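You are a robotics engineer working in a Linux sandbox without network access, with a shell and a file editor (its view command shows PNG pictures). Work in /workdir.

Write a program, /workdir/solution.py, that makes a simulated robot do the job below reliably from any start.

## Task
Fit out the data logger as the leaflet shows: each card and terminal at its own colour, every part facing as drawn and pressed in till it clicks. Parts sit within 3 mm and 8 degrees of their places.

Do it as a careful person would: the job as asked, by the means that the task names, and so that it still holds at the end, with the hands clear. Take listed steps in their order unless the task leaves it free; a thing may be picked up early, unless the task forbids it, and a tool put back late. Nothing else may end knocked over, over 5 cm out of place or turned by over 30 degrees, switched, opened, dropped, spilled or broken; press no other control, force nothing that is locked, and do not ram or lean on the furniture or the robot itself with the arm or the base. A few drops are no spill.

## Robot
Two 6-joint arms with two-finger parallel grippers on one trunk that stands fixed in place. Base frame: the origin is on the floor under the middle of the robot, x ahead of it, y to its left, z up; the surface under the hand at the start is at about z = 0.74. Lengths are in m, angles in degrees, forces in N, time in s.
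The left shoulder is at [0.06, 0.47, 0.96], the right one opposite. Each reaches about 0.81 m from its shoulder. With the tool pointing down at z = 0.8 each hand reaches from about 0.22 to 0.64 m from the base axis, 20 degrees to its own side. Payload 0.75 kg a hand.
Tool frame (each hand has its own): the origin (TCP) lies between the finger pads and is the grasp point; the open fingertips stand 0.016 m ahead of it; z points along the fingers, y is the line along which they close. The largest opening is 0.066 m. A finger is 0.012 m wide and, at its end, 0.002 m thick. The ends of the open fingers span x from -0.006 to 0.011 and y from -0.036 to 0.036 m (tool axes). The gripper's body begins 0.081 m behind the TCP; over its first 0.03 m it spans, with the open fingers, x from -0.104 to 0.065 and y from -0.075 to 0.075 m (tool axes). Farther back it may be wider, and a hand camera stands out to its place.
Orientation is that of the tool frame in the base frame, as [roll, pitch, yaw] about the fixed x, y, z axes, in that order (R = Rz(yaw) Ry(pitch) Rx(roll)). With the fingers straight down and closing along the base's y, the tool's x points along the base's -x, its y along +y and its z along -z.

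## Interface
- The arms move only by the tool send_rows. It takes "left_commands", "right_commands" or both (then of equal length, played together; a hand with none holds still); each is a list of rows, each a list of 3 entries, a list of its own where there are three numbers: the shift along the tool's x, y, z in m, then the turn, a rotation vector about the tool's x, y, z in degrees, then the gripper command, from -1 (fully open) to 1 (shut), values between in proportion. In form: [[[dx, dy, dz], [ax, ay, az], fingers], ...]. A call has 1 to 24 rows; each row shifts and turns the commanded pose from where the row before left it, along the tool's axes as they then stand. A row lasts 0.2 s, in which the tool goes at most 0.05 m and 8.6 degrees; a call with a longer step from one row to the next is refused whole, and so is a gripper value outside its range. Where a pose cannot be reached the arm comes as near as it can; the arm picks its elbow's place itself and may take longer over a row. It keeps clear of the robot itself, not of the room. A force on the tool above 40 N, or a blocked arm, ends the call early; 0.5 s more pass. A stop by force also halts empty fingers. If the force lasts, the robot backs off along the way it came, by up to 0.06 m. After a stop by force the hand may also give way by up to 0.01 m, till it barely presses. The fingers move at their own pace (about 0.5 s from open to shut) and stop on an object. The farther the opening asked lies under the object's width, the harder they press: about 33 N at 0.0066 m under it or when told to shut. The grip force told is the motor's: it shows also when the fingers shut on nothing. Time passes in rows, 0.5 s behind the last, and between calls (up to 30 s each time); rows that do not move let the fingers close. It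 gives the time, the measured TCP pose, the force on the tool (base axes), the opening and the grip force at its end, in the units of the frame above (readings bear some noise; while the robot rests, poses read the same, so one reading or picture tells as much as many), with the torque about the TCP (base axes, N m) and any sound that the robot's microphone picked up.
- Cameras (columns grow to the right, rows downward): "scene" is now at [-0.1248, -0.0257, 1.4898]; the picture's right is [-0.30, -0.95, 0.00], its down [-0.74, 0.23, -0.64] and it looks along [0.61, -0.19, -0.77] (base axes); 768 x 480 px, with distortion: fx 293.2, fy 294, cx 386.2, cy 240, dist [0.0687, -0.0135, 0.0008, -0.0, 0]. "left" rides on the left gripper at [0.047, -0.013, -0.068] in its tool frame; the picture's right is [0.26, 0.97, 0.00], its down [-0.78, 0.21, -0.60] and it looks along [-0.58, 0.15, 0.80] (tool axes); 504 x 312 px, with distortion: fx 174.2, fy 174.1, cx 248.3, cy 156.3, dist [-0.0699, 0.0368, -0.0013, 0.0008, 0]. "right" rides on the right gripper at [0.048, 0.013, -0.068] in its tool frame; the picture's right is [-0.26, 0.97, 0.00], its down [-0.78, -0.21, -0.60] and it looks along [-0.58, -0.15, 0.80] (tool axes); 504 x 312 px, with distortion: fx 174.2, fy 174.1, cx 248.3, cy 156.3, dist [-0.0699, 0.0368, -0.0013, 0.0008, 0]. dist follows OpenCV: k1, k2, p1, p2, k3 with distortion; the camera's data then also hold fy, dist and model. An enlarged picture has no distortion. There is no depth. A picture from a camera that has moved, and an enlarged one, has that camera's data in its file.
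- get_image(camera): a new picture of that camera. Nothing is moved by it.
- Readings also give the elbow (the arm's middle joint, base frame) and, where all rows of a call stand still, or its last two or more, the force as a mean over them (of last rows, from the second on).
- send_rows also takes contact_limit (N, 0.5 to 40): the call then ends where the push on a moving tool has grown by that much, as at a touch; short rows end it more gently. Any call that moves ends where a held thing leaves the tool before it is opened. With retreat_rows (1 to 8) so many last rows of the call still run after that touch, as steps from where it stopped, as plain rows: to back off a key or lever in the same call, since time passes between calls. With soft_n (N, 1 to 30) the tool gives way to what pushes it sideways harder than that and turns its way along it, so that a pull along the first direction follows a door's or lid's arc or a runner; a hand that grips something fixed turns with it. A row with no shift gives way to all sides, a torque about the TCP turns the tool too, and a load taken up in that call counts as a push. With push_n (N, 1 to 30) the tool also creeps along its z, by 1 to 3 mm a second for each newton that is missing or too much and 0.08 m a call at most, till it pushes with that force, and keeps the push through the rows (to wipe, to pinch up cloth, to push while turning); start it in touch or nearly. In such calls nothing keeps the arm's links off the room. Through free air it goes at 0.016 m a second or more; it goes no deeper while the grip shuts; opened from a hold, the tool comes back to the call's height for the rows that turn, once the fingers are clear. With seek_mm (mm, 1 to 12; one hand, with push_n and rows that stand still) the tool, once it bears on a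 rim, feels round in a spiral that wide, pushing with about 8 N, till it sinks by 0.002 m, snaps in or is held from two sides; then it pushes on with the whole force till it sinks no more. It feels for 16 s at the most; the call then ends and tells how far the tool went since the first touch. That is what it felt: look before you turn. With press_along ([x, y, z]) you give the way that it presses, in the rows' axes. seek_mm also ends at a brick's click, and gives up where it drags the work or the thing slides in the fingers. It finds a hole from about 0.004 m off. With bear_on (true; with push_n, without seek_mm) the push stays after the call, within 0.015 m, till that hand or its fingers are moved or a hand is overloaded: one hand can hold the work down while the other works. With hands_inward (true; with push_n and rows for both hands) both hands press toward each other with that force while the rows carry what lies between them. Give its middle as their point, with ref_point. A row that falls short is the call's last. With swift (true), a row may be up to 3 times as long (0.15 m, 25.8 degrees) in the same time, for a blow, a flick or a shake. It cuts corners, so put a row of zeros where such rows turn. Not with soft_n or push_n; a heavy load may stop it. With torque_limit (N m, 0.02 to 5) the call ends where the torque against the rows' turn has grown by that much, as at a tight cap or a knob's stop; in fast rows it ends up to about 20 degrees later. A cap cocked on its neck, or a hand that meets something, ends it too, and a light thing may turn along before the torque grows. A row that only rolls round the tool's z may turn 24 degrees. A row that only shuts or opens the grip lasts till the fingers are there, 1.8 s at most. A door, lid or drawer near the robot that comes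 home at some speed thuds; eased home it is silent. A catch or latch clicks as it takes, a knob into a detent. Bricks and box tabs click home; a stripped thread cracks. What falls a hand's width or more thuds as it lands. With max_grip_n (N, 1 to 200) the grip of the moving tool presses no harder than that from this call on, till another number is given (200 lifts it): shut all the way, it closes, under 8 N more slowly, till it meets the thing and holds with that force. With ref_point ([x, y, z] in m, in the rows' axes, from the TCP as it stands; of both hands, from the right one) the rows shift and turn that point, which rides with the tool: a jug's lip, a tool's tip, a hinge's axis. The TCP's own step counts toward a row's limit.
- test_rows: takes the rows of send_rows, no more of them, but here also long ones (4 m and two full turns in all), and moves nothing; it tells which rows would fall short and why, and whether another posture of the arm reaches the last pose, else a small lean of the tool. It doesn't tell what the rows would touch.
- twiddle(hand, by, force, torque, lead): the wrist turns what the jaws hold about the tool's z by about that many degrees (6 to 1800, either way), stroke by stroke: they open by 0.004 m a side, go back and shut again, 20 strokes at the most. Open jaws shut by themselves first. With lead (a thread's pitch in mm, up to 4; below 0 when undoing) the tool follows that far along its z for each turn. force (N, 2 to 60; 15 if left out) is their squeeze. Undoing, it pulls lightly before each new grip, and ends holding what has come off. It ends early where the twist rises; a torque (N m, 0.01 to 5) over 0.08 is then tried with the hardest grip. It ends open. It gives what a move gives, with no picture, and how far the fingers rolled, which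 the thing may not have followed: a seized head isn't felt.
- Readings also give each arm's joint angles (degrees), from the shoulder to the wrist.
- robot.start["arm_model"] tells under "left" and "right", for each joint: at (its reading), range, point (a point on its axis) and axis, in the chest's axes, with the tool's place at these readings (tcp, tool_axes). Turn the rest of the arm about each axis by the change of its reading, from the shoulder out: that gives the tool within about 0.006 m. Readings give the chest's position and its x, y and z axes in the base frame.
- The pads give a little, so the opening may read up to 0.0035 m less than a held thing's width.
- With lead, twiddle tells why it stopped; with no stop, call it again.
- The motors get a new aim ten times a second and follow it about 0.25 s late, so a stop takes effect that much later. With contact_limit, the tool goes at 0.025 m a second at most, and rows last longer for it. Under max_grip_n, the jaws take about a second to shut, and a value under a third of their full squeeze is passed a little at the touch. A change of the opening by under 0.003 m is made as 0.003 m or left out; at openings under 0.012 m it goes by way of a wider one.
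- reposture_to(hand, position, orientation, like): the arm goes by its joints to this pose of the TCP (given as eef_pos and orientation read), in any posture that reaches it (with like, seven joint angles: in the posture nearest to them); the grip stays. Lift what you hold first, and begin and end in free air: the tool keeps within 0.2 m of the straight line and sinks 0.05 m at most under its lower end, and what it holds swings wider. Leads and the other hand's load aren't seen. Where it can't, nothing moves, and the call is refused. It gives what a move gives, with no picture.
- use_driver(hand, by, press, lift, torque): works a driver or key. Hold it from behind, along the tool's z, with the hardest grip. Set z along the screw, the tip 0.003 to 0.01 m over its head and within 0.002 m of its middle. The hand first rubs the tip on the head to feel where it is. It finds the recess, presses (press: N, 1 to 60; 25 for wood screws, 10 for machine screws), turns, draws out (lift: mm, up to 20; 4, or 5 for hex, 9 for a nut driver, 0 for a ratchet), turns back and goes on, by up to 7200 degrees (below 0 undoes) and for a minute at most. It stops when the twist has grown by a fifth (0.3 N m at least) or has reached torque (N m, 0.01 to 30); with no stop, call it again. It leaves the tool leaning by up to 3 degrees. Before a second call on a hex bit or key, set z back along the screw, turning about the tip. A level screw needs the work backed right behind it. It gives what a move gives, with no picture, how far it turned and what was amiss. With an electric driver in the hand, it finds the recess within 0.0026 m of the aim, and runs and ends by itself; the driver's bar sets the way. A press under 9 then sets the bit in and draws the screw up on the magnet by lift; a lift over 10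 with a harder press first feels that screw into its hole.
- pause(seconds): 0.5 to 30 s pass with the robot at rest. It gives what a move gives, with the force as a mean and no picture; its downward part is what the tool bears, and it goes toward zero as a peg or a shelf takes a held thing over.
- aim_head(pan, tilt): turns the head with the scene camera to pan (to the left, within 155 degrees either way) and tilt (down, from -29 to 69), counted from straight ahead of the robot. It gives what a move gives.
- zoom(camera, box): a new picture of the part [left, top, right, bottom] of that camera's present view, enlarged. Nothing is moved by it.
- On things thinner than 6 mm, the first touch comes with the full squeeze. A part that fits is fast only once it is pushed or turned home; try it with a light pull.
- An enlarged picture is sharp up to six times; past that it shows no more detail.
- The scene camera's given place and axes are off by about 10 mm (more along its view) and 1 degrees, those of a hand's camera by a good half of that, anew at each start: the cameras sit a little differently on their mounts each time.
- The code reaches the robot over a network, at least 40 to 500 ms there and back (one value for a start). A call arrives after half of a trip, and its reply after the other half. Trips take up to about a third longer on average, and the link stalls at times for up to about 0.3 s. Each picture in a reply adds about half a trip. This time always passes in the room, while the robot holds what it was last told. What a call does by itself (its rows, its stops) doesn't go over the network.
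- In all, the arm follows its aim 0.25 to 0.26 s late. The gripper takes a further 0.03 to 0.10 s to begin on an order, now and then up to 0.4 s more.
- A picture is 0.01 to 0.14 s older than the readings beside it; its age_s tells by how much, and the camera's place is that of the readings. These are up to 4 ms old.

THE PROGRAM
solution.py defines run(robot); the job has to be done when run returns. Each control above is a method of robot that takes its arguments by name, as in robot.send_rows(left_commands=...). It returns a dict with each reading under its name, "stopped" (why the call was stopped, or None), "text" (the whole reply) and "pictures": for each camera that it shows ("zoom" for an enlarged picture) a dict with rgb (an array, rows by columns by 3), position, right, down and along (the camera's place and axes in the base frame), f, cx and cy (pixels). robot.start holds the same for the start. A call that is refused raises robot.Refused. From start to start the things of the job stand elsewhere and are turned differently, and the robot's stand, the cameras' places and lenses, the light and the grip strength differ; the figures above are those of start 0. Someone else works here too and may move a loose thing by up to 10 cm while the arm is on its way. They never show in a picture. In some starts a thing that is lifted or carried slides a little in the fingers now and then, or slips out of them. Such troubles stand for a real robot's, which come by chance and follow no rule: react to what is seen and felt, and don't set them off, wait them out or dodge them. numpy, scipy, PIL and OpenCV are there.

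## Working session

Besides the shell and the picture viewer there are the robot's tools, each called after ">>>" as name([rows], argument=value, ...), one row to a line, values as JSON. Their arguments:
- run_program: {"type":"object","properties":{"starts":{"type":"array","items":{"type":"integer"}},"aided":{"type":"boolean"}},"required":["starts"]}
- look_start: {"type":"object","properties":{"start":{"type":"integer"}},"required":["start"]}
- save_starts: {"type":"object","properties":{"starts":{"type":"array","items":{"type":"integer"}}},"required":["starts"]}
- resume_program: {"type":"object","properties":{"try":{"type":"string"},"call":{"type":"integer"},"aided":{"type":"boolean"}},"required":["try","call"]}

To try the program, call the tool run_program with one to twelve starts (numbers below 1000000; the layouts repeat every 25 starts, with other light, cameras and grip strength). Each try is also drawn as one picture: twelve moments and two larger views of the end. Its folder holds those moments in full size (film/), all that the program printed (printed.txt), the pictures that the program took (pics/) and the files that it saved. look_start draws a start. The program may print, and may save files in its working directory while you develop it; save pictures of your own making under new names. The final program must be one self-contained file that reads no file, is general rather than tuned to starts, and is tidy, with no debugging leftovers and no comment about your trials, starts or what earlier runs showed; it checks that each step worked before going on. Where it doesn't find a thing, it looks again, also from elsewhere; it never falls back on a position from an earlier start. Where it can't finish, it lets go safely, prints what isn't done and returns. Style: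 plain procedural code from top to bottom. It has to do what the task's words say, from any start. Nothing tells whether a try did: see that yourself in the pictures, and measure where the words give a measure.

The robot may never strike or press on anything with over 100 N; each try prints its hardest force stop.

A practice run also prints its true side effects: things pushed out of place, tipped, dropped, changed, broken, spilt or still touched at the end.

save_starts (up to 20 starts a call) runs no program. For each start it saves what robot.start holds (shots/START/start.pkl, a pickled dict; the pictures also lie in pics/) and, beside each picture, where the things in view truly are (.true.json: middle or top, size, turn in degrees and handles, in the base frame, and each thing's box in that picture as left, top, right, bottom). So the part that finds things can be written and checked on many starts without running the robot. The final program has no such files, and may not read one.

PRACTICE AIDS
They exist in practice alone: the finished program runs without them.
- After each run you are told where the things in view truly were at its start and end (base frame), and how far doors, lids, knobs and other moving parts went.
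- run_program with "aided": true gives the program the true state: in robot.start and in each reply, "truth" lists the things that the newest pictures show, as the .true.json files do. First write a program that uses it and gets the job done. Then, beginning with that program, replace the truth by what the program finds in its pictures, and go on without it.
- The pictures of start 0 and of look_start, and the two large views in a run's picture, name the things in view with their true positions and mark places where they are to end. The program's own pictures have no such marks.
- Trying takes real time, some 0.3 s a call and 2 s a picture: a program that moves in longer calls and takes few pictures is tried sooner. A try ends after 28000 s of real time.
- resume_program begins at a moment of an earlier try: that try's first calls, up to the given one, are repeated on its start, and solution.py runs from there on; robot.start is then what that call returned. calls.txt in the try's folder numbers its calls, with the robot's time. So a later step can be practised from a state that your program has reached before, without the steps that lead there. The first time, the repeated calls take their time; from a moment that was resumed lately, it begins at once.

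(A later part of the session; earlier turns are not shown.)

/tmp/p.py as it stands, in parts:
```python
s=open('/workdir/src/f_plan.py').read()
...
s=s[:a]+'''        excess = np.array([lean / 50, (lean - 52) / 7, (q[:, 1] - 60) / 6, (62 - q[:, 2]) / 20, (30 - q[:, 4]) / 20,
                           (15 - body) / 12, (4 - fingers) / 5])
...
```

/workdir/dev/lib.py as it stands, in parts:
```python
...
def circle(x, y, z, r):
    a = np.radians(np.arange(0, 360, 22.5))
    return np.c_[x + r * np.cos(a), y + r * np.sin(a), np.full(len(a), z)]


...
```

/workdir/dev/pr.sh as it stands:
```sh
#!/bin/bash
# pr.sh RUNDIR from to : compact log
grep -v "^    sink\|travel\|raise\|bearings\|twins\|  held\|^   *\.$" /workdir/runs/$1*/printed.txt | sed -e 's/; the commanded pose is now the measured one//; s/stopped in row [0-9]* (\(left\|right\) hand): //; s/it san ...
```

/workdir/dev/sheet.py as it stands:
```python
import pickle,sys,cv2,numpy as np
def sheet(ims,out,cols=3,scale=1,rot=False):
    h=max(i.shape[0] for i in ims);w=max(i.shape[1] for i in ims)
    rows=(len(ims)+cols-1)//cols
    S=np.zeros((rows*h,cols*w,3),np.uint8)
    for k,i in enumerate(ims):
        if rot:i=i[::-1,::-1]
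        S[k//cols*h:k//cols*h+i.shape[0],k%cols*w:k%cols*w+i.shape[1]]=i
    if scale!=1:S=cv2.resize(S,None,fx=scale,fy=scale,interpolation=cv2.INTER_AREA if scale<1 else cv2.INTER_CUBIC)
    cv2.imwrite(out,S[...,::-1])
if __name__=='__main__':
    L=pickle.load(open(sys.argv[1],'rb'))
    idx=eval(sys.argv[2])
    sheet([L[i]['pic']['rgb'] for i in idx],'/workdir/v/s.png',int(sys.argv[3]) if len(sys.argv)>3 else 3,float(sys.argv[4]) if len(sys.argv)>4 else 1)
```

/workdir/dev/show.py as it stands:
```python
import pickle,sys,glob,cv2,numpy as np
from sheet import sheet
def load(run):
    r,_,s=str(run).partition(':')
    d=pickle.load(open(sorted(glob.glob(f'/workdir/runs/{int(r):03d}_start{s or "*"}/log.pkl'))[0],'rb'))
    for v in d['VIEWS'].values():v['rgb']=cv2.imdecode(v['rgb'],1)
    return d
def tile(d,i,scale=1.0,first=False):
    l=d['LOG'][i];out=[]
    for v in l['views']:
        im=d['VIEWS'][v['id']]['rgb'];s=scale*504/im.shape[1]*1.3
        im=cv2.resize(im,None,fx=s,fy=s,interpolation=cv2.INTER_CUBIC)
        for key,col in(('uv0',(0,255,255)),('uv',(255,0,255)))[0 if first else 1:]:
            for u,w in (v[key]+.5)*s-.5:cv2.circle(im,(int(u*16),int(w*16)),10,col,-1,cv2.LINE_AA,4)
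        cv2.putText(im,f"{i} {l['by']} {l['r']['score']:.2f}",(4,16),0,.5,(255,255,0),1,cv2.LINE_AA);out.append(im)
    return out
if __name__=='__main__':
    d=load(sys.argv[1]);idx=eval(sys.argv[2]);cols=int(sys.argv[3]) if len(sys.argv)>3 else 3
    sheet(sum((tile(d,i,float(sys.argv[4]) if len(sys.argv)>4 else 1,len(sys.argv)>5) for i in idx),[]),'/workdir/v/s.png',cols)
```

```bash
cd /workdir; dev/pr.sh 022_start7 1 210
```

```text
 mount left [-2.3 0.1 -1.2 0.2 -0.1 -0.2] 0.92
 mount right [-1.9 0.2 -2.1 -0.4 0.2 -0.1] 0.9
 [0] [1] chassis [539.5 -91.8 771.6] [-0.1 -0.3 0. ] 0.61
 [2] scores memory card [0.7]
 found memory card 0.7 [531.9 131.2 796.6] [ 0. -0. -0.] True inf
 scores two way terminal [0.75 0.46]
 found two way terminal 0.76 [ 442.1 -342.9 754.3] [ 82. -59. 83.] False 6.3
 scores power card [0.75 0.75]
 found power card 0.75 [531.8 91.2 796.7] [-0. 0. -0.] True inf
 scores three way terminal [0.74 0.76]
 found three way terminal 0.78 [ 498.1 -259.9 754.2] [ 15. -89. 16.] False 16.0
 scores input card [0.76 0.76]
 found input card 0.76 [532.2 51.4 796.4] [ 0. -0. 0.] True inf
 scores radio module [0.47 0.74 0.48 0.37 0.38 0.43 0.19]
 found radio module 0.74 [ 566.5 -224.7 760.1] [ -37. -105. 105.] False inf
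 scores processor card [0.78]
 found processor card 0.78 [532.5 171.5 796. ] [-0. -0. -0.] True inf
 scores card retainer [0.75 0.75 0.45 0.17 0.29 0.27 0.17 0.44 0.28]
 found card retainer 0.75 [ 528.2 -357.9 753.4] [ -0. 0. 178.] False inf
 scores four way terminal [0.71 0.33 0.52 0.43 0.52 0.72]
 found four way terminal 0.76 [ 397.9 -387.6 750.3] [ 94. -26. 135.] False 10.3
== memory card
-- call 30 cpu 40
 [91] scores memory card [0.7]
 found memory card 0.7 [531.5 131.1 797. ] [0. 0. 0.] True inf
 plan memory card 10.6 1.5 0 [557. -29. 776.]
 left tips [-18. 0. 62.] closing [ 0. -1. 0.] along [ 0.81 0. -0.59] [ 0.81 0. -0.59] x up 0.81
 [94] seen [-0.2 0.4 0.8 0.1 0.5 0.1] [0.74] 0.73
 at grip [-0.2 0.5 -0.9] [0.3 0.3 0.3]
 gripped 13.0 of 14
 misfit [ 7.6 49.4] [-2. -8.3 -1.4]
 misfit [ 2.2 26.3] [-0.5 -1.3 -0.7]
 at rim [0.5 0.8]
 sunk to [ 1.9 -1.4]
 misfit [ 1.1 -1.6] [-0.1 -0. -0.1]
-- call 81 cpu 42
 [101] scores memory card [0.73]
 found memory card 0.73 [549.3 -28.2 820.2] [-0. -0. 0.] True inf
 plan memory card 1.5 0.7 0 home
 right tips [-6. 0. 62.] closing [ 0. -1. 0.] along [ 0.59 -0. -0.8 ] [ 0.59 0. -0.81] x up 0.59
 [104] seen [ 2. -0.1 -0.7 0.1 0.2 -0. ] [0.73] 0.78
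 at grip [-0.8 -1.1 -3.5] [-0.9 0.9 -0.5]
 gripped 13.0 of 14
 misfit [ 5.7 44.8] [ 1. -4.8 0.4]
 misfit [ 3.2 32.6] [-0.1 -4.8 -0.4]
 at rim [2.1 0.3]
 sunk to [ 2.5 24.7]
 stop: None [ 4. 1.8 11.4]
 misfit [ 7.6 14.4] [-2.2 6.5 1.1]
 misfit [28.4 26.4] [-5.3 17. 1.5]
 misfit [29.1 26.7] [-5.5 17.5 1.6]
 at rim [19.8 -1.7]
 sunk to [16.6 14.1]
 stop: sank [-3.2 -2. 2.6]
 misfit [15.7 6.7] [-1.8 16.9 2.8]
 misfit [ 9.6 27.8] [-0.6 9.5 1.7]
 misfit [ 9.7 27.8] [-0.5 9.6 1.7]
 at rim [0.6 0.6]
 heard snap
 sunk to [3.8 0.6]
 stop: None [-1.2 -1.8 11.8]
 [121] [122] seated memory card [ 0. 0.3 -0.7 -0.4 -1.2 -0.4] 0.71
== input card
-- call 206 cpu 47
 [123] scores input card [0.77]
 found input card 0.77 [532. 51.5 796.6] [ 0. -0. 0.] True inf
 plan input card 6.2 3.9 0 home
 right tips [-18. 0. 62.] closing [ 0. -1. 0.] along [ 0.81 0.01 -0.58] [ 0.81 0. -0.59] x up 0.81
 [126] seen [ 0.1 0.2 -0.2 -0.1 0.5 -0.1] [0.66] 0.71
 at grip [-0.3 -0.1 0.2] [0. 0.2 0.1]
 gripped 13.0 of 14
 stop: the force on the tool passed its limit at 40 N [-2.1 -5.6 -0.5]
 misfit [ 1.9 41.3] [ 0.4 -1.5 0.8]
 misfit [ 3.9 23.8] [ 1.2 -0.3 1.1]
 at rim [ 2.7 -0.7]
 sunk to [ 5.7 16.1]
 stop: sank [-0.5 -0.8 1.1]
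 misfit [7.6 3. ] [ 1.8 -11.6 4.2]
 misfit [ 5.4 24.8] [ 1.7 -9.2 3.6]
 misfit [ 2.9 22.4] [ 1.3 -1.6 1. ]
 at rim [ 0.6 -1.2]
 sunk to [ 2.3 15.1]
 stop: None [6. 7.9 6.7]
 misfit [1. 0.3] [0.7 0. 0.3]
-- call 299 cpu 51
 [139] scores input card [0.77]
 found input card 0.77 [531.9 50.8 796.1] [ 1. -0. 0.] True inf
 plan input card 5.5 3.8 0 home
 right tips [-18. 0. 62.] closing [0. 1. 0.] along [ 0.74 0.02 -0.67] [ 0.74 0. -0.67] x up -0.74
 [142] seen [ 1.4 0. -0.4 0.2 -0.3 0. ] [0.75] 0.75
 at grip [-1.5 -1.8 -2.8] [-0.5 0.4 -0.4]
 gripped 13.0 of 14
 stop: the force on the tool passed its limit at 40 N [ 1.7 2.9 -0.1]
 stop: the force on the tool passed its limit at 40 N [ 2.2 2. -1.7]
-- call 342 cpu 53
 [143] scores input card [0.77]
 found input card 0.77 [530.6 48.6 797.8] [ 3. 0. -0.] True inf
 plan input card 6.4 4.7 0 home
 right tips [-18. 0. 62.] closing [ 0. -1. 0.] along [ 0.74 0.03 -0.67] [ 0.74 0. -0.67] x up 0.74
 [146] seen [ 1.8 0.7 -0.7 1.2 0. 0. ] [0.68] 0.7
 at grip [-0.3 -0.9 -3.2] [-1. 0.7 -0.4]
 gripped 13.0 of 14
 stop: the force on the tool passed its limit at 40 N [-0.3 -2. -1. ]
 misfit [ 3.4 45.5] [ 4.6 -5.3 1.6]
 misfit [ 3.2 25. ] [ 1.2 -1.2 0.6]
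 at rim [ 3.3 18.2]
 sunk to [4.6 0.7]
 misfit [0.8 0.1] [ 1.4 -2. -0.2]
-- call 410 cpu 55
 [153] scores input card [0.72]
 found input card 0.72 [536.7 48.6 800.1] [ 4. 7. -0.] True inf
 plan input card 7.1 4.9 0 home
 right tips [-18. 0. 62.] closing [0. 1. 0.] along [ 0.73 0.04 -0.68] [ 0.81 0. -0.59] x up -0.73
-- call 416 cpu 56
 scores input card [0.75]
 found input card 0.75 [536.6 48.7 800.2] [ 4. 7. -0.] True inf
 [158] scores input card [0.58]
 found input card 0.58 [537.2 48.8 800.8] [ 4. 7. -0.] True inf
 plan input card 8.9 6.7 0 home
 right tips [-18. 0. 62.] closing [ 0. -1. 0.] along [ 0.73 0.05 -0.68] [ 0.81 0. -0.59] x up 0.73
-- call 427 cpu 57
 scores input card [0.75]
 found input card 0.75 [536.4 48.7 800.4] [ 4. 7. -0.] True inf
 [163] scores input card [0.58]
 found input card 0.58 [537.2 48.8 801.3] [ 4. 7. -0.] True inf
 plan input card 9.1 6.9 0 home
 right tips [-18. 0. 62.] closing [0. 1. 0.] along [ 0.73 0.05 -0.68] [ 0.81 0. -0.59] x up -0.73
-- call 438 cpu 58
 scores input card [0.75]
 found input card 0.75 [536.2 48.7 800.6] [ 4. 7. -0.] True inf
 [168] scores input card [0.59]
 found input card 0.59 [537. 49. 801.2] [ 4. 7. -0.] True inf
 plan input card 10.9 8.7 0 home
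 right tips [-18. 0. 62.] closing [ 0. -1. 0.] along [ 0.73 0.05 -0.68] [ 0.81 0. -0.59] x up 0.73
-- call 449 cpu 59
 scores input card [0.75]
 found input card 0.75 [536.1 48.7 800.7] [ 4. 7. -0.] True inf
 [173] scores input card [0.59]
 found input card 0.59 [537.4 48.8 801.2] [ 4. 7. -0.] True inf
 plan input card 11.1 1.1 0 [557. -29. 776.]
 left tips [-18. 0. 62.] closing [ 0. -1. 0.] along [ 0.73 0.05 -0.68] [ 0.81 0. -0.59] x up 0.73
 [176] seen [-0.9 0.2 -0.1 -0.3 0.1 0.1] [0.73] 0.74
 at grip [ 0.2 0.7 -1.3] [0.5 0.3 0.6]
 gripped 13.0 of 14
 misfit [15.9 50.4] [ -2.5 -14.6 -2.3]
 misfit [ 3.8 25.1] [-1.7 -2.3 -1.2]
 at rim [ 3.5 -2. ]
 sunk to [ 3.5 13.6]
 misfit [ 0.7 11.7] [-2. -2.1 -0.5]
-- call 510 cpu 63
 [184] scores input card [0.62]
 found input card 0.62 [554. -27.8 817.4] [-2. -3. 0.] False inf
 plan input card 2.4 1.6 0 home
 right tips [-18. 0. 62.] closing [ 0. -1. 0.] along [ 0.45 -0.04 -0.89] [ 0.41 0. -0.91] x up 0.45
-- call 516 cpu 63
 scores input card [0.5]
 found input card 0.5 [553.4 -27.7 817.8] [-2. -3. 0.] True inf
 plan input card 2.7 1.9 0 home
 right tips [-18. 0. 62.] closing [0. 1. 0.] along [ 0.45 -0.04 -0.89] [ 0.41 0. -0.91] x up -0.45
-- call 521 cpu 64
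 scores input card [0.68]
 found input card 0.68 [552.9 -27.8 818.5] [-3. -3. 0.] True inf
 [191] scores input card [0.]
 scores input card [0.14 0.22 0.16 0.11 0.18 0.24 0.1 0.2 0.15 0.09 0.08 0.1 0.23 0.16]
 scores input card [0.18 0.07 0.18 0.19 0.14 0.07 0.15 0.19 0.28 0.15 0.12 0.17 0.18 0.18]
 [250] scores input card [0.39 0.09 0. 0. 0.17 0.19 0. 0.24 0. 0.22 0. 0.16]
 scores input card [0. 0. 0.25 0.09 0.14 0.07 0. 0. 0.32 0. 0. 0. 0. 0. ]
 [307] scores input card [0.55 0.23]
 found input card 0.55 [549.2 -27.3 824.2] [-2. -3. 0.] True inf
 plan input card 4.3 3.5 0 home
 right tips [-18. 0. 62.] closing [ 0. -1. 0.] along [ 0.45 -0.03 -0.89] [ 0.41 0. -0.91] x up 0.45
-- call 564 cpu 122
 scores input card [0.72]
 found input card 0.72 [548.1 -27.6 823.4] [-3. -3. 0.] True inf
 [314] scores input card [0.]
 scores input card [0.22 0.16 0.14 0. 0.17 0.16 0.12 0.22 0.1 0.1 0.15 0.17 0.18 0.16]
 scores input card [0.24 0.22 0.17 0.07 0.26 0.16 0.18 0.14 0.21 0.14 0.18 0.14 0.18 0.28]
 [373] scores input card [0.27 0. 0.09 0.17 0.14 0.13 0. 0. 0.12]
 scores input card [0.26 0. 0. 0. 0. 0.14 0. 0. 0. 0. 0. 0. 0. 0. ]
 [420] scores input card [0.56 0.21]
 found input card 0.56 [549.2 -27.5 823.7] [-1. -1. 0.] True inf
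 plan input card 4.7 3.9 0 home
 right tips [-18. 0. 62.] closing [0. 1. 0.] along [ 0.43 -0.02 -0.9 ] [ 0.41 0. -0.91] x up -0.43
-- call 604 cpu 181
 scores input card [0.66]
 found input card 0.66 [548.6 -27.6 823.2] [-3. -4. 0.] True inf
 [427] scores input card [0.59]
 found input card 0.59 [549.5 -26.2 823.2] [-2. -3. -0.] True inf
 plan input card 5.4 2.6 0 home
 right tips [-12. 0. 66.] closing [1. 0. 0.] along [ 0.05 0.46 -0.88] [-0. 0.5 -0.87] x up 0.46
 [430] seen [ 1. -0.9 1.1 -0. 0. 0.4] [0.82] 0.61
 at grip [ 0.4 0.4 -1. ] [-0.5 0.6 0.3]
 gripped 30.7 of 32
 misfit [ 4.9 49.5] [0.6 0.6 0.6]
 misfit [ 2.1 31. ] [-0.4 1.1 0.3]
 at rim [2.4 0.2]
 sunk to [ 3.5 23.5]
 heard snap
 stop: sank [-7.9 -3. -1.6]
 [435] [436] seated input card [ 0.1 1. 2. -1. 2. 0.1] 0.68
-- call 654 cpu 185
 [437] scores input card [0.63]
 found input card 0.63 [553.6 -83.7 818.5] [-1. 2. 0.] True inf
== processor card
-- call 658 cpu 185
 scores processor card [0.79]
 found processor card 0.79 [531.9 171.4 795.8] [-0. -0. -0.] True inf
 plan processor card 12.2 0.4 0 [536. 51. 748.]
 left tips [-6. 0. 62.] closing [ 0. -1. 0.] along [ 0.5 -0. -0.86] [ 0.5 0. -0.87] x up 0.5
 [442] seen [-0.2 0. 1.9 0.1 0.3 0.2] [0.71] 0.74
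```

View /workdir/runs/022_start1/film.png

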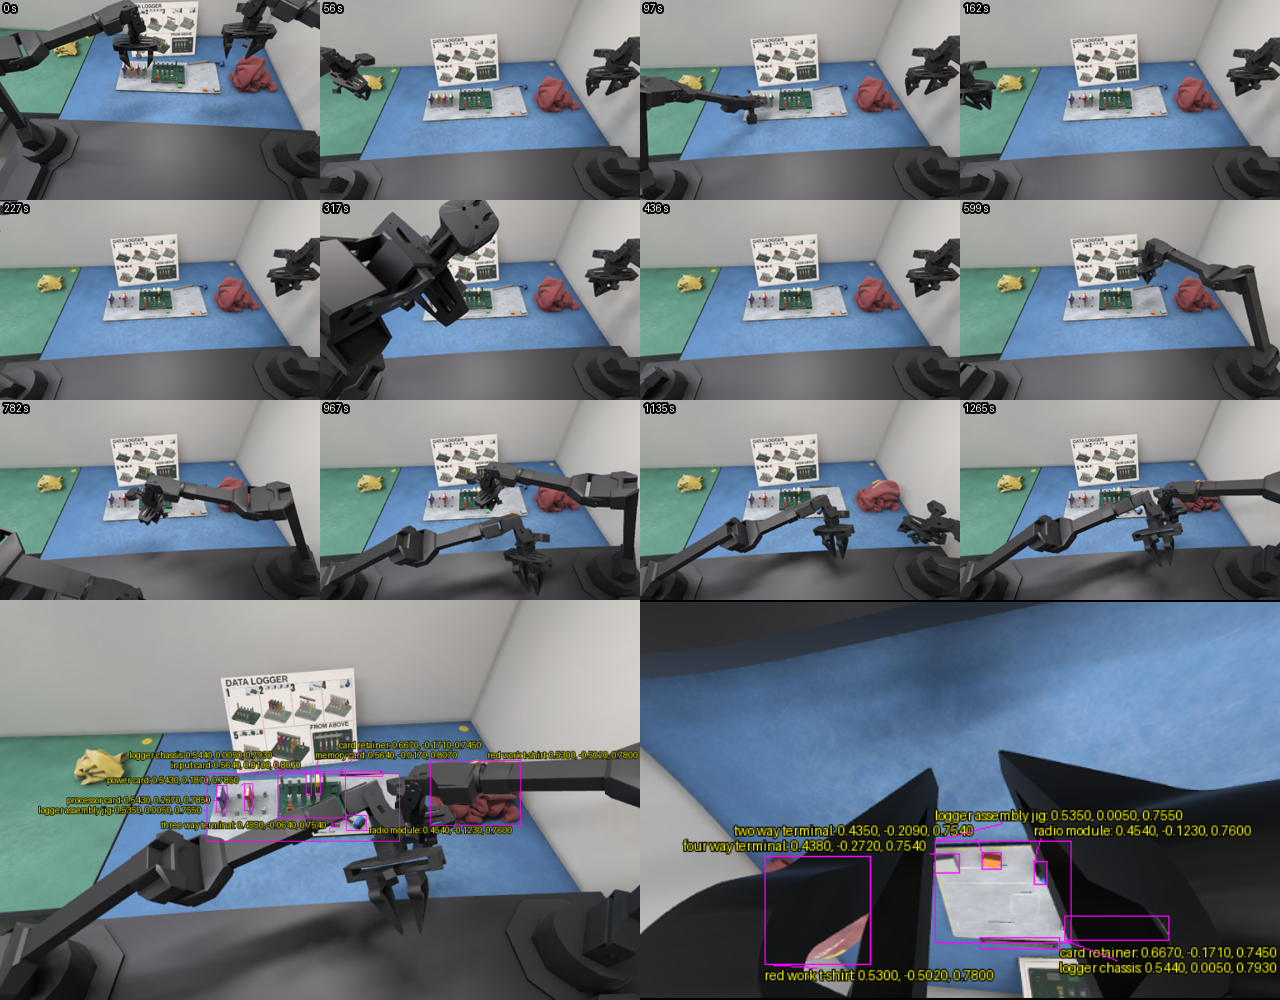

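```bash
cd /workdir; grep -n "stop\|Refused\|Error" runs/022_start1/printed.txt | cut -c1-220 | tail -20; tail -30 runs/022_start1/printed.txt | cut -c1-200; ls runs/022_start1/pics | head
```

```text
79:  stop: stopped in row 6 (left hand): it sank and bears again, or is held from two sides; the commanded pose is now the measured one [-4.7  8.6 -0.1]
96:  stop: None [-7.7 -5.6 24.6]
156:  stop: stopped in row 6 (left hand): it sank and bears again, or is held from two sides; the commanded pose is now the measured one [-3.3  5.   1.4]
591:  stop: stopped in row 3 (right hand): the force on the tool passed its limit at 40 N (the readings are from after the stop); the commanded pose is now the measured one [ 3.9 -0.7  2.9]
607:  stop: stopped in row 17 (right hand): the force on the tool passed its limit at 40 N (the readings are from after the stop); the commanded pose is now the measured one [ 6.6 -0.6  2.3]
673:  stop: stopped in row 14 (right hand): the arm was blocked; the commanded pose is now the measured one [0.1 2.4 0.4]
726:  stop: stopped in row 4 (right hand): the force on the tool passed its limit at 52 N (the readings are from after the stop) (hand on the other arm); the commanded pose is now the measured one [ 3.5 -1.8 -2. ]
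752:    if shortfall < -25 or follow(robot, hand, route)['stopped']:
773:Refused: it found no way there; nothing moved
    if not search(robot, part, misses > 1):
           ~~~~~~^^^^^^^^^^^^^^^^^^^^^^^^^
  File "solution.py", line 1292, in search
    hand = vantage(robot, point, [(0, 0, 1)], 3.0)
  File "solution.py", line 1253, in vantage
    return hand if np.isfinite(cost) and travel(robot, hand, T) else None
                                         ~~~~~~^^^^^^^^^^^^^^^^
  File "solution.py", line 1232, in travel
    if shortfall < -25 or follow(robot, hand, route)['stopped']:
                          ~~~~~~^^^^^^^^^^^^^^^^^^^^
  File "solution.py", line 620, in follow
    anchor(robot, hand)
    ~~~~~~^^^^^^^^^^^^^
  File "solution.py", line 589, in anchor
    jump(robot, hand, ARMS[hand]['q'])
    ~~~~^^^^^^^^^^^^^^^^^^^^^^^^^^^^^^
  File "solution.py", line 581, in jump
    note_reply(robot.reposture_to(hand=hand, position=(T[:3, 3] / 1000).tolist(), like=np.insert(q, 2, 0).tolist(),
               ~~~~~~~~~~~~~~~~~~^^^^^^^^^^^^^^^^^^^^^^^^^^^^^^^^^^^^^^^^^^^^^^^^^^^^^^^^^^^^^^^^^^^^^^^^^^^^^^^^^^
                                  orientation=Rotation.from_matrix(T[:3, :3]).as_euler('xyz', degrees=True).tolist()))
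                                  ^^^^^^^^^^^^^^^^^^^^^^^^^^^^^^^^^^^^^^^^^^^^^^^^^^^^^^^^^^^^^^^^^^^^^^^^^^^^^^^^^^^
  File "solution.py", line 1570, in call
    return getattr(s.robot, name)(**k)
           ~~~~~~~~~~~~~~~~~~~~~~^^^^^
    return self._answer()
           ~~~~~~~~~~~~^^
Refused: it found no way there; nothing moved
000_left.json
000_left.png
000_right.json
000_right.png
000_scene.json
000_scene.png
002_zoom.json
002_zoom.png
004_zoom.json
004_zoom.png
```

```bash
cd /workdir; awk '/-- call 81 /,/-- call 206 /' runs/022_start7/printed.txt | cut -c1-170 | sed -e 's/  */ /g' | head -90
```

```text
-- call 81 cpu 42
 [101] scores memory card [0.73]
 found memory card 0.73 [549.3 -28.2 820.2] [-0. -0. 0.] True inf
 plan memory card 1.5 0.7 0 home
 right tips [-6. 0. 62.] closing [ 0. -1. 0.] along [ 0.59 -0. -0.8 ] [ 0.59 0. -0.81] x up 0.59
 travel right [ 51. 50. 52. -33. 56. -116.] lift 5 short 0
 [103] bearings right [-0.9 1. -0.3 -0. 0.4 0.1] 0.51 prior [3.5 2.6 3.7 0.7 0.8 0.7]
 [104] seen [ 2. -0.1 -0.7 0.1 0.2 -0. ] [0.73] 0.78
 sink [1.1 6.3] [ 0.7 -0.8 6.3] [-0.4 -0. -0.2] [-0.5 0.3 1.1] [-0.1 -0.5 -0.8 0. 0.2 -0.1]
 sink [ 0.8 -0.2] [ 0.2 -0.8 -0.2] [-0.5 0.3 -0.2] [-5.3 -7.3 0.6] [-0. -0.5 -0.8 0. 0.2 -0.1]
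 sink [ 0.9 -0.1] [ 0.3 -0.8 -0.1] [-0.5 0.3 -0.3] [-6.5 -8.2 0.5] [-0. -0.5 -0.7 0. -0. -0.1]
 sink [0.8 0. ] [ 0.3 -0.7 0. ] [-0.5 0.3 -0.3] [-5.3 -7. 0.2] [ 0. -0.6 -0.6 0. -0.2 -0. ]
 sink [ 0.6 -1.1] [ 0.3 -0.5 -1.1] [-0.5 0.4 -0.4] [-6.7 -8.2 0.6] [ 0. -0.8 -0.4 0. -0.4 0. ]
 sink [ 0.6 12.1] [ 0.4 -0.4 12.1] [-0.5 0.4 -0.5] [-3.7 -2.9 2.5] [ 0. -0.6 -0.4 0.1 -0.5 -0.1]
 sink [1.6 8.5] [0.8 1.5 8.5] [-0.1 0.4 -0.2] [-0.7 1.3 1.1] [ 0.1 -0.4 -0.5 -0.1 0. 0. ]
 sink [0.9 5.3] [0.2 0.9 5.3] [-0.1 0.5 -0.3] [0.2 1. 2.4] [ 0.1 -0. -0.9 -0.1 0.5 -0.1]
 sink [ 1.3 -3.5] [-0.8 -1.1 -3.5] [-0.9 0.9 -0.5] [-4.9 -5.2 0.4] [ 0.1 -0.5 -0.7 -0.2 -0.1 0. ]
 at grip [-0.8 -1.1 -3.5] [-0.9 0.9 -0.5]
 gripped 13.0 of 14
 raise [536.3 -28.7 846.1] [ 3.7 3.1 -6. ]
 raise [536.1 -28.6 847. ] [ 6.9 4.8 -7.9]
 raise [536. -28.6 847.7] [ 7. 5.2 -8.8]
 raise [536.1 -28.6 848.5] [ 7.3 6.3 -8. ]
 raise [535.9 -28.5 849. ] [ 6.8 5.3 -8.1]
 raise [536. -28.5 850. ] [ 4.8 6.5 -6.1]
 raise [535.9 -28.8 850.6] [ 5.8 5.5 -7.2]
 raise [536.1 -28.8 851.2] [ 5.4 5. -6.2]
 raise [535.7 -28.6 852.1] [ 6.2 4.8 -7.5]
 raise [535.9 -28.6 852.8] [ 6.4 5. -7. ]
 travel right [ 45. 36. 77. -35. 44. -116.] lift 0 short 0
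 [105] bearings right [-0.7 -0.5 0.5 0.1 -0.2 -0. ] 0.55 prior [1.9 2. 2.6 0.5 0.4 0.5]
 [106] held [ 1.6 -0.1 1.1 1.5 5.5 0.2] 0.65
 misfit [ 5.7 44.8] [ 1. -4.8 0.4]
 sink [5.3 8.7] [ 4.3 2.4 11.2] [ 0.9 -3.4 0.7] [-4.8 -5.9 0.4] [ 0.1 -0.2 -1.1 -0.1 0.3 -0. ]
 sink [2.8 3.1] [1.1 2.4 4.5] [ 0.7 -2. 0.2] [-4.9 -5.1 0.8] [-0.1 -0.4 -1. 0. 0.3 -0.4]
 sink [2.9 1.6] [-1. 2.5 2.4] [ 0.3 -1. 0.4] [-4.7 -5.2 -1.4] [-0.2 -0.4 -1. -0.2 0.3 -0.1]
 sink [0.5 1. ] [-0. 0.4 1.5] [ 0.2 -0.6 0. ] [-6.7 -4.7 0.1] [-0.2 -0.5 -0.8 -0.1 0.1 -0.2]
 sink [1.1 0.6] [0.8 0.7 1.1] [ 0.1 -0.6 -0. ] [-5.4 -5.6 -0.1] [-0.2 -0.5 -0.7 0.2 0.1 -0.5]
 sink [0.6 0.5] [-0.4 0.3 0.8] [-0.1 -0.3 0.2] [-6.2 -5.6 0.7] [-0.3 -0.4 -0.8 0.2 0. -0.3]
 [107] bearings right [-0.2 0.1 -0.4 0. 0. 0. ] 0.53 prior [0.9 1.1 1.3 0.4 0.3 0.3]
 [108] held [ 1.2 0. -0.2 -0.2 4.6 0.6] 0.74
 misfit [ 3.2 32.6] [-0.1 -4.8 -0.4]
 sink [3.6 2.2] [3.3 0.6 4.4] [ 0.4 -2.9 -0.2] [-5.5 -6. 0.5] [-0.2 -0.3 -1.1 0. 0.4 -0.3]
 sink [3. 2.6] [2.9 0.2 4.1] [ 0.3 -2.1 -0.1] [-4.5 -4.3 0.6] [-0.2 -0.2 -1.1 0.3 0.5 -0.5]
 sink [2.8 2.4] [2.7 0.3 3.3] [ 0.3 -1.3 -0. ] [-4.8 -4.2 1. ] [-0. -0.3 -0.7 0.2 0.4 -0.1]
 sink [2.6 2. ] [ 2.5 -0.1 2.7] [ 0.5 -0.9 -0.2] [-3.6 -3.9 0.3] [ 0.1 -0.2 -0.9 0.2 0.8 -0.4]
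 sink [2.7 2. ] [ 2.6 -0.6 2.6] [ 0.3 -0.8 -0.1] [-1.4 -2.9 0.5] [ 0.3 -0.1 -1. 0.5 1. -0.5]
 sink [ 2.2 -0.1] [-1.3 -1.7 0. ] [-0.3 0.3 0.1] [-5.6 -6. 1.1] [ 0.3 -0.3 -0.6 -0. 0.2 0.2]
 sink [ 2.2 -0.7] [-2. 0.7 -0.6] [ 0. 0.2 -0.2] [-1.2 -2.3 1.4] [ 0.1 -0.3 -0.7 -0. 0.1 -0.2]
 sink [ 2.1 -1.2] [-2. 0.8 -1.1] [ 0. 0.2 -0.1] [-6.1 -4.8 2. ] [-0.1 -0.2 -0.9 -0.1 0.1 -0.3]
 at rim [2.1 0.3]
 sink [ 1.8 25.3] [-1.4 1.2 25.4] [ 0. 0.1 -0.1] [-5.4 -4.4 4.4] [-0.1 -0. -0.7 -0.1 -0.1 -0.2]
 sink [ 2.1 24.9] [-0.6 1.9 25. ] [ 0.1 -0.1 0.1] [-6.5 -5.5 6.5] [-0.1 0.2 -0.7 0. 0.1 -0.1]
 sink [ 2.5 24.7] [ 0.1 2.5 24.8] [ 0.2 -0.1 0.1] [-5.9 -4.7 8.8] [-0. 0.3 -0.5 -0.1 -0. 0.1]
 sunk to [ 2.5 24.7]
 stop: None [ 4. 1.8 11.4]
 [109] bearings right [-0.1 0. 0. 0. 0.1 0. ] 0.52 prior [1.1 1.2 1.5 0.4 0.3 0.3]
 [110] held [ 0.3 0. 0.1 -2.1 -7.7 -0.2] 0.61
 misfit [ 7.6 14.4] [-2.2 6.5 1.1]
 raise [ 536.4 -110.4 862.8] [ 4.3 4.6 -3.5]
 raise [ 535.8 -111.8 867.2] [-0.1 0.5 -3.1]
 raise [ 534.2 -113.3 869.7] [ 1. 1.7 -3.2]
 raise [ 533.1 -114.5 873.1] [ 0. -0.1 -3.5]
 raise [ 532.6 -114.7 878.3] [-1. 0.1 -3.2]
 [111] bearings right [-0.3 -0.1 0.4 -0. -0.1 -0. ] 0.52 prior [1. 1.1 1.3 0.3 0.3 0.3]
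 [112] held [-1.2 0. -1.1 0.5 -7.4 -0.8] 0.72
 misfit [28.4 26.4] [-5.3 17. 1.5]
 [113] bearings right [0. 0. 0. 0. 0. 0.] 0.52 prior [0.5 0.5 0.5 0.2 0.2 0.2]
 [114] held [-0.1 0. -0. -0.1 -0.5 -0.2] 0.73
 misfit [29.1 26.7] [-5.5 17.5 1.6]
 sink [19.8 -3.2] [-17.1 -6.6 4.1] [-4.7 14.7 1.3] [ 6.5 5.9 -2. ] [ 0.2 -2.2 -0.1 -0.3 -0.1 0.1]
 at rim [19.8 -1.7]
 sink [19. 22.6] [-16.6 -5.9 29.8] [-4.5 14.5 1.5] [ 6.6 6.1 -0.9] [ 0.1 -2.2 0.1 -0.3 -0.3 0.3]
 sink [19.4 21.4] [-16.9 -6.1 28.6] [-4.5 14.4 1.5] [ 7.1 6.1 -1.8] [ 0. -2.1 0.3 -0.2 -0.6 0.2]
 sink [18.5 19.1] [-16.2 -5.4 26.1] [-4.1 14.1 1.5] [ 5.8 5. -1.6] [ 0. -2.1 0.2 -0.2 -0.3 -0.1]
 sink [18.3 17.2] [-16.1 -5.1 24.2] [-4.1 14. 1.8] [ 5.9 6.3 -0.9] [-0. -2.2 0.4 -0.2 -0.5 0.2]
 sink [18.2 16.8] [-16.1 -4.8 23.7] [-4. 13.9 1.8] [ 5.2 5.9 -0.4] [-0.1 -2.2 0.7 -0.2 -0.9 0.3]
 sink [18.8 13.7] [-17. -4. 20.6] [-3.5 13.8 2.2] [ 6.5 6.3 -0.5] [-0. -2. 0.2 -0.5 -0.3 0.4]
 sink [17.9 13.8] [-16.2 -3.7 20.5] [-3.5 13.4 2.3] [6.2 6.4 0.9] [-0.1 -1.8 0.4 -0.2 -0.5 0.3]
 sink [17. 14.] [-15.4 -3.4 20.5] [-3.2 12.9 2.5] [5.3 5.9 2.7] [-0.1 -1.5 0.2 0.1 -0.3 0.1]
 sink [16.6 14.1] [-15.1 -3. 20.4] [-2.9 12.7 2.7] [5.6 4.9 3. ] [-0.1 -1.3 0.2 -0.1 -0.3 0.4]
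 sunk to [16.6 14.1]
 stop: stopped in row 6 (right hand): it sank and bears again, or is held from two sides; the commanded pose is now the measured one [-3.2 -2. 2.6]
 [115] bearings right [ 0.6 0.1 -0.2 0. 0. -0. ] 0.53 prior [1.3 1.4 1.7 0.4 0.3 0.4]
 [116] held [ 0.2 0.1 -1.6 -0.2 -7.4 0.3] 0.65
 misfit [15.7 6.7] [-1.8 16.9 2.8]
 raise [ 540.9 -110.5 865.7] [ 1.6 0.4 -4.2]
 raise [ 540.5 -110.5 875.6] [ 1.7 1.6 -3.7]
 raise [ 539.5 -111.5 885.8] [ 0.4 0.6 -3.8]
 sink [13.6 4.2] [-11.7 2.2 11.4] [-1.9 14.6 2.5] [ 6.5 6.3 -2.3] [ 0.1 -2.4 0.5 -0.6 -0.8 0.3]
```

```bash
cd /workdir/dev; cat > z.py <<'E'
# z.py RUN:START "[idx]" cols zoom : crops round the fitted thing
from show import *
d=load(sys.argv[1]);ims=[];Z=float(sys.argv[4]) if len(sys.argv)>4 else 4
for i in eval(sys.argv[2]):
    l=d['LOG'][i];v=l['views'][0];im=d['VIEWS'][v['id']]['rgb']
    c=(v['uv'].min(0)+v['uv'].max(0))/2 if len(v['uv']) else np.array(im.shape[1::-1])/2
    W,H=420,420;M=np.array([[Z,0,W/2-Z*c[0]],[0,Z,H/2-Z*c[1]]])
    a=cv2.warpAffine(im,M,(W,H),flags=cv2.INTER_CUBIC)
    if len(sys.argv)>5: ims.append(a.copy())
    for u,w in v['uv']*Z+M[:,2]:cv2.circle(a,(int(u*16),int(w*16)),14,(255,0,255),-1,cv2.LINE_AA,4)
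    cv2.putText(a,f"{i} {l['by']} {l['r']['score']:.2f}",(4,16),0,.5,(255,255,0),1,cv2.LINE_AA);ims.append(a)
sheet(ims,'/workdir/v/s.png',int(sys.argv[3]))
E
python3 z.py 22:0 "[164,167,149]" 3 2.6
```

```text
(no output)
```

View /workdir/v/s.png

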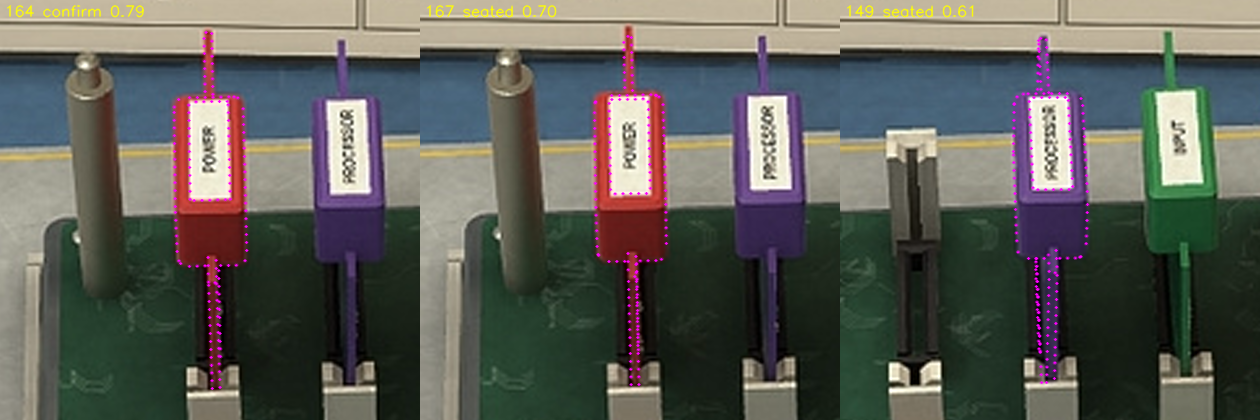

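```bash
cd /workdir; grep -n "load" runs/021_start0/solution.py | head -20; awk '/^def sink/,/^def set_fingers/' runs/021_start0/solution.py; awk '/^def insert/,/^def let_go/' runs/021_start0/solution.py | head -60; grep -v travel runs/021_start0/printed.txt | sed -e 's/  */ /g' | cut -c1-150 | sed -n 28,100p
```

```text
583:def follow(robot, hand, path, pace=35.0, load=0.0):
584:    """Leads the joints through the path, ahead of them by their sag and stiction, ending with a downward load in N."""
586:    push = -np.degrees(jacobian(hand, path[-1])[2]) * load / 1000 / STIFFNESS
591:            wanted = q + arm['lead'] + (STICTION * np.sign(push) + push if load else arm['slack'])
617:def steer(robot, hand, T, point, load=0.0):
618:    """One small step that takes the point, which rides with the tool, to its place at T; and adds a downward load.
631:    step = step / max(np.abs(step).max() / 4, 1) - np.degrees(J[2]) * load / 1000 / STIFFNESS
def sink(robot, hand, T, point, pace, patience=3):
    """Lowers the point that rides with the tool along its plumb line to its place at T, or till it meets something.

    Gives the height that is left."""
    arm, stalls = ARMS[hand], 0
    for _ in range(60):
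        gap = gap_to(hand, T, point)
        if stalls >= patience or gap[2] < 0.5 and (norm(gap[:2]) < 0.5 or gap[2] < -1):
            break
        step = np.clip(gap[2], 0.3, pace)
        if steer(robot, hand, shift(z=gap[2] - step) @ T, point)['stopped']:
            break
        if VERBOSE: print('    sink', gap_to(hand, T, point).round(1), turn_of(tool_now(hand) @ inv(T)).round(1), arm['force'], (solve_joints(hand, arm['aim']) - arm['q']).round(1))  #D
        if gap[2] - gap_to(hand, T, point)[2] < 0.3 * step:
            stalls += 1
        else:
            stalls, arm['lead'] = 0, solve_joints(hand, arm['aim']) - arm['q'] - arm['slack']
    return gap_to(hand, T, point)[2]


def set_fingers(robot, hand, opening):
def insert(robot, hand, place, force):
    """Feels the held part into its place and presses with that force."""
    arm, part = ARMS[hand], ARMS[hand]['held']
    for _ in range(4):
        if not bring(robot, hand, place, part['depth'] + 4, 1.0 if part['name'] == 'card retainer' else 2.0):
            break
        clicks = WORLD['clicks']
        push(robot, hand, force, 6, seek_mm=4)
        if not holding(hand):
            break
        take_bearings(robot, hand, apply(place, (0, 0, 0)), part)
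        see_held(robot, hand)
        off, high = misfit(hand, place)
        print('  pushed', round(off, 1), round(high, 1), turn_of(tool_now(hand) @ arm['hold'] @ inv(place)).round(1), WORLD['clicks'] - clicks)  #D
        if WORLD['clicks'] > clicks or high < part['depth'] - 2.5 and seat_of(part, tool_now(hand) @ arm['hold']) is not None:
            break
        raise_tool(robot, hand, 12)
        jump(robot, hand, arm['q'])


def press_home(robot, part):
    """Presses on a part that stands in its place with the tips of the shut fingers."""
    up = seat_of(part, part['T'])
    for point in part['presses']:
        point = apply(part['T'], np.array(point) * [1, 1, up[2, 2] > 0])
        tools = np.concatenate([leaning(np.arange(0, 360, 15), lean, flip) for lean in range(0, 61, 10) for flip in (0, 180)])
        tips = np.where(tools[:, 2, :1] < 0, [7.5, 0, 16], [-2.3, 0, 16])
        tools[:, :3, 3] = point - np.einsum('nij,nj->ni', tools[:, :3, :3], tips)
        costs = np.array([strain(height_maps(), hand, shift(z=4) @ tools, 0) for hand in SIDE])
        side, k = np.unravel_index(costs.argmin(), costs.shape)
        hand = list(SIDE)[side]
        set_fingers(robot, hand, 0)
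        if np.isfinite(costs.min()) and travel(robot, hand, shift(z=25) @ tools[k]):
            take_bearings(robot, hand, point)
            sink(robot, hand, shift(z=1) @ tools[k], tips[k], 6)
            push(robot, hand, 28, 15)
            glide(robot, hand, shift(z=30) @ tool_now(hand), 6)
        park(robot, hand)


def home_of(part):
    """The home in which the part stands, fully or part way, if any."""
    seat = None if part['T'] is None else seat_of(part, part['T'])
    homes = WORLD['chassis'] @ np.array(part['homes'])
    return seat if seat is not None and norm(homes - seat, axis=(1, 2)).min() < 1 else None


def fit_part(robot, part):
    """Takes the part home, by as many moves as that needs, and notes whether it has clicked in."""
    shunned = []
    for _ in range(12):
        if not find(robot, part):
            return
        clicks = WORLD['clicks']
        if home_of(part) is not None:
            press_home(robot, part)
        elif inspect(robot, part):
            move = plan(part, shunned)
            if move is None:
                return
 [34] [35] [36] [37] [38] [39] [40] [41] [42] [43] [44] [45] scores card retainer [0.76 0.57 0.52 0.46 0.54 0.4 ]
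 found card retainer 0.76 [ 561.4 -317.9 753.1] [ -0. -0. 149.] False inf
 scores four way terminal []
 [46] [47] [48] [49] [50] [51] [52] [53] [54] [55] scores four way terminal [0.65 0.47 0.36 0.52 0.38]
 twins [ 0. -13.5 -7.8 -22.1]
 found four way terminal 0.65 [ 441.1 -285.4 754.7] [101. -37. 105.] False 7.8
 [56] bearings left [-11.9 -7.3 3.1 -0.3 -2.2 -1.9] 0.59 prior [15.9 18.8 21.7 3.5 2.6 3. ]
 [57] bearings right [ 3.9 7.8 -0.5 -3. -1. 1.7] 0.6 prior [15.9 18.8 21.7 3.5 2.6 3. ]
== memory card
 [58] [59] scores memory card [0.62]
 found memory card 0.62 [542.4 169.7 795.6] [-0. 0. -0.] True inf
 plan memory card 10.7 1.2 0 [564. -19. 770.]
 [60] bearings left [-0.7 -0. -0.7 -0.1 0.4 -0.1] 0.61 prior [3.5 3.6 4.3 0.9 0.9 1. ]
 [61] seen [-1.1 0.1 2. 0.4 0.5 0. ] [0.78]
 at grip [-0.7 1.5 -3.2] [0.4 0.5 0.1]
 raise [513.1 171.1 826.9] [ 2.5 -2.4 -5.2]
 raise [513.2 170.3 838.9] [ 4.5 -2.4 -2.9]
 raise [512.5 170.9 848.3] [ 1.8 -1.8 -4.3]
 raise [512.1 171.1 855.5] [ 1. -1.4 -4.1]
 [62] bearings left [-0.8 0.7 -0.9 0.1 0.2 0. ] 0.62 prior [4.2 2.7 4. 0.7 0.8 0.7]
 [63] held [ 1. -0.1 0.6 -0.6 1.3 -0.4] 0.8
 misfit 3.4 22.8 [-1. -1.2 -0.3]
 [64] bearings left [-0.2 0.4 -0. -0.1 0. -0. ] 0.59 prior [0.8 0.9 1.1 0.3 0.3 0.2]
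 [65] held [ 0.1 -0. -0.3 -0.1 -0.4 -0.1] 0.73
 misfit 3.0 -0.4 [ 0.3 0.6 -0.1]
 [66] bearings left [ 0.4 -0.1 0. 0. -0. 0. ] 0.59 prior [0.6 0.6 0.7 0.3 0.3 0.2]
 [67] held [ 0. -0.2 -0.4 0.2 -0.8 0.6] 0.73
 misfit 1.8 -1.8 [ 0.7 1.4 -0.3]
 stop: stopped in row 6 (left hand): it sank and bears again, or is held from two sides; the commanded pose is now the measured one [-2.1 2.7 0.4]
 [68] bearings left [-0. -0.3 0.1 -0. 0. -0. ] 0.56 prior [0.8 0.9 1.2 0.3 0.3 0.3]
 [69] held [ 0.4 -0.3 -0.2 1.2 2.8 0.5] 0.68
 pushed 1.0 18.4 [ 2.5 -3.9 -0.8] 0
 [70] [71] scores memory card [0.11]
 [72] [73] [74] [75] [76] [77] [78] [79] [80] [81] [82] [83] [84] [85] [86] [87] [88] [89] [90] [91] [92] [93] scores memory card [0. 0. 0. 0. 0.12 0.
== input card
 [94] [95] scores input card [0.6]
 found input card 0.6 [541.1 89.9 796.5] [ 1. -0. 0.] True inf
 plan input card 10.0 2.6 0 home
 [96] bearings left [ 0.1 1.7 -0.7 0.2 -0.2 -0.1] 0.6 prior [3.9 2.9 4.4 0.8 1.2 0.9]
 [97] seen [ 0.2 -0. 0.4 -1.2 0.4 -0.4] [0.69]
 at grip [ 0.2 0. -0.2] [ 0.1 0.2 -0.3]
 raise [533.9 104.7 822.6] [10.4 -6.1 -8.6]
 raise [533.5 105.3 823. ] [11.3 -7. -8.1]
 raise [533.1 106.5 823.5] [ 11.3 -6.8 -10.1]
 raise [533. 106.7 824. ] [11.8 -7.1 -8.4]
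 raise [532.6 107.2 824.2] [12.6 -6.8 -9.8]
 raise [532.5 107.5 824.7] [ 9.2 -6.5 -8.4]
 raise [532.5 107.5 825.4] [10.1 -6.8 -7.7]
 raise [532. 108.4 826.2] [11.5 -7.2 -9.6]
 raise [531.6 109.6 826.6] [ 13.9 -7.7 -10. ]
 raise [531.1 110.5 827.3] [13.4 -7.8 -9.8]
 raise [530.8 111.2 827.8] [10.9 -6.6 -9. ]
 raise [530.4 111.4 828.8] [12.9 -7.7 -9.5]
 [98] bearings left [-0.6 -0.4 -0.9 -0. 0.2 0.1] 0.55 prior [2.5 1.9 3.7 0.5 0.7 0.5]
 [99] held [ 0.2 -0. 0.4 1.4 8.5 -0.7] 0.62
 misfit 9.7 19.4 [-8. 0.3 1.4]
 [100] bearings left [ 0.9 -0.7 0.7 0.3 0. -0. ] 0.52 prior [1.4 1.2 2. 0.4 0.4 0.3]
 [101] held [ 0.1 -0.1 -0.2 1.1 0. 0.4] 0.67
 misfit 2.3 -1.4 [-1.2 -2. 0.8]
 [102] bearings left [ 0.4 -0.7 0.1 0. 0.1 -0. ] 0.54 prior [0.9 0.9 1.1 0.3 0.3 0.3]
 [103] held [ 0.1 -0. -0.3 0.1 -0.1 0.2] 0.63
 misfit 2.6 -4.3 [-0.8 -1.9 0.9]
 [104] bearings left [ 0.1 -0.3 -0.1 -0. 0. 0. ] 0.53 prior [1.3 1.1 1.9 0.4 0.4 0.3]
 [105] held [-0.2 0.1 0.4 0.2 0.3 -0.1] 0.64
 misfit 1.3 -0.3 [-1.5 -1.6 1.4]
 stop: stopped in row 6 (left hand): it sank and bears again, or is held from two sides; the commanded pose is now the measured one [-8.4 6.5 -1.6]
 [106] bearings left [-0.7 0.8 0.3 0. -0.1 -0. ] 0.52 prior [1. 0.9 1.3 0.3 0.3 0.3]
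 [107] held [ 0.2 -0.1 -0.5 -0.6 -2. 0.2] 0.7
 pushed 0.9 6.0 [-0.4 -2. -0.2] 0
 [108] [109] scores input card [0.62]
 found input card 0.62 [558.6 -46.5 823.9] [ 0. -2. -1.] True inf
 [110] bearings right [-0.8 0.3 -0.1 -0.2 0.5 -0.1] 0.59 prior [4.3 4. 5.6 1. 1. 1. ]
 heard snap
```

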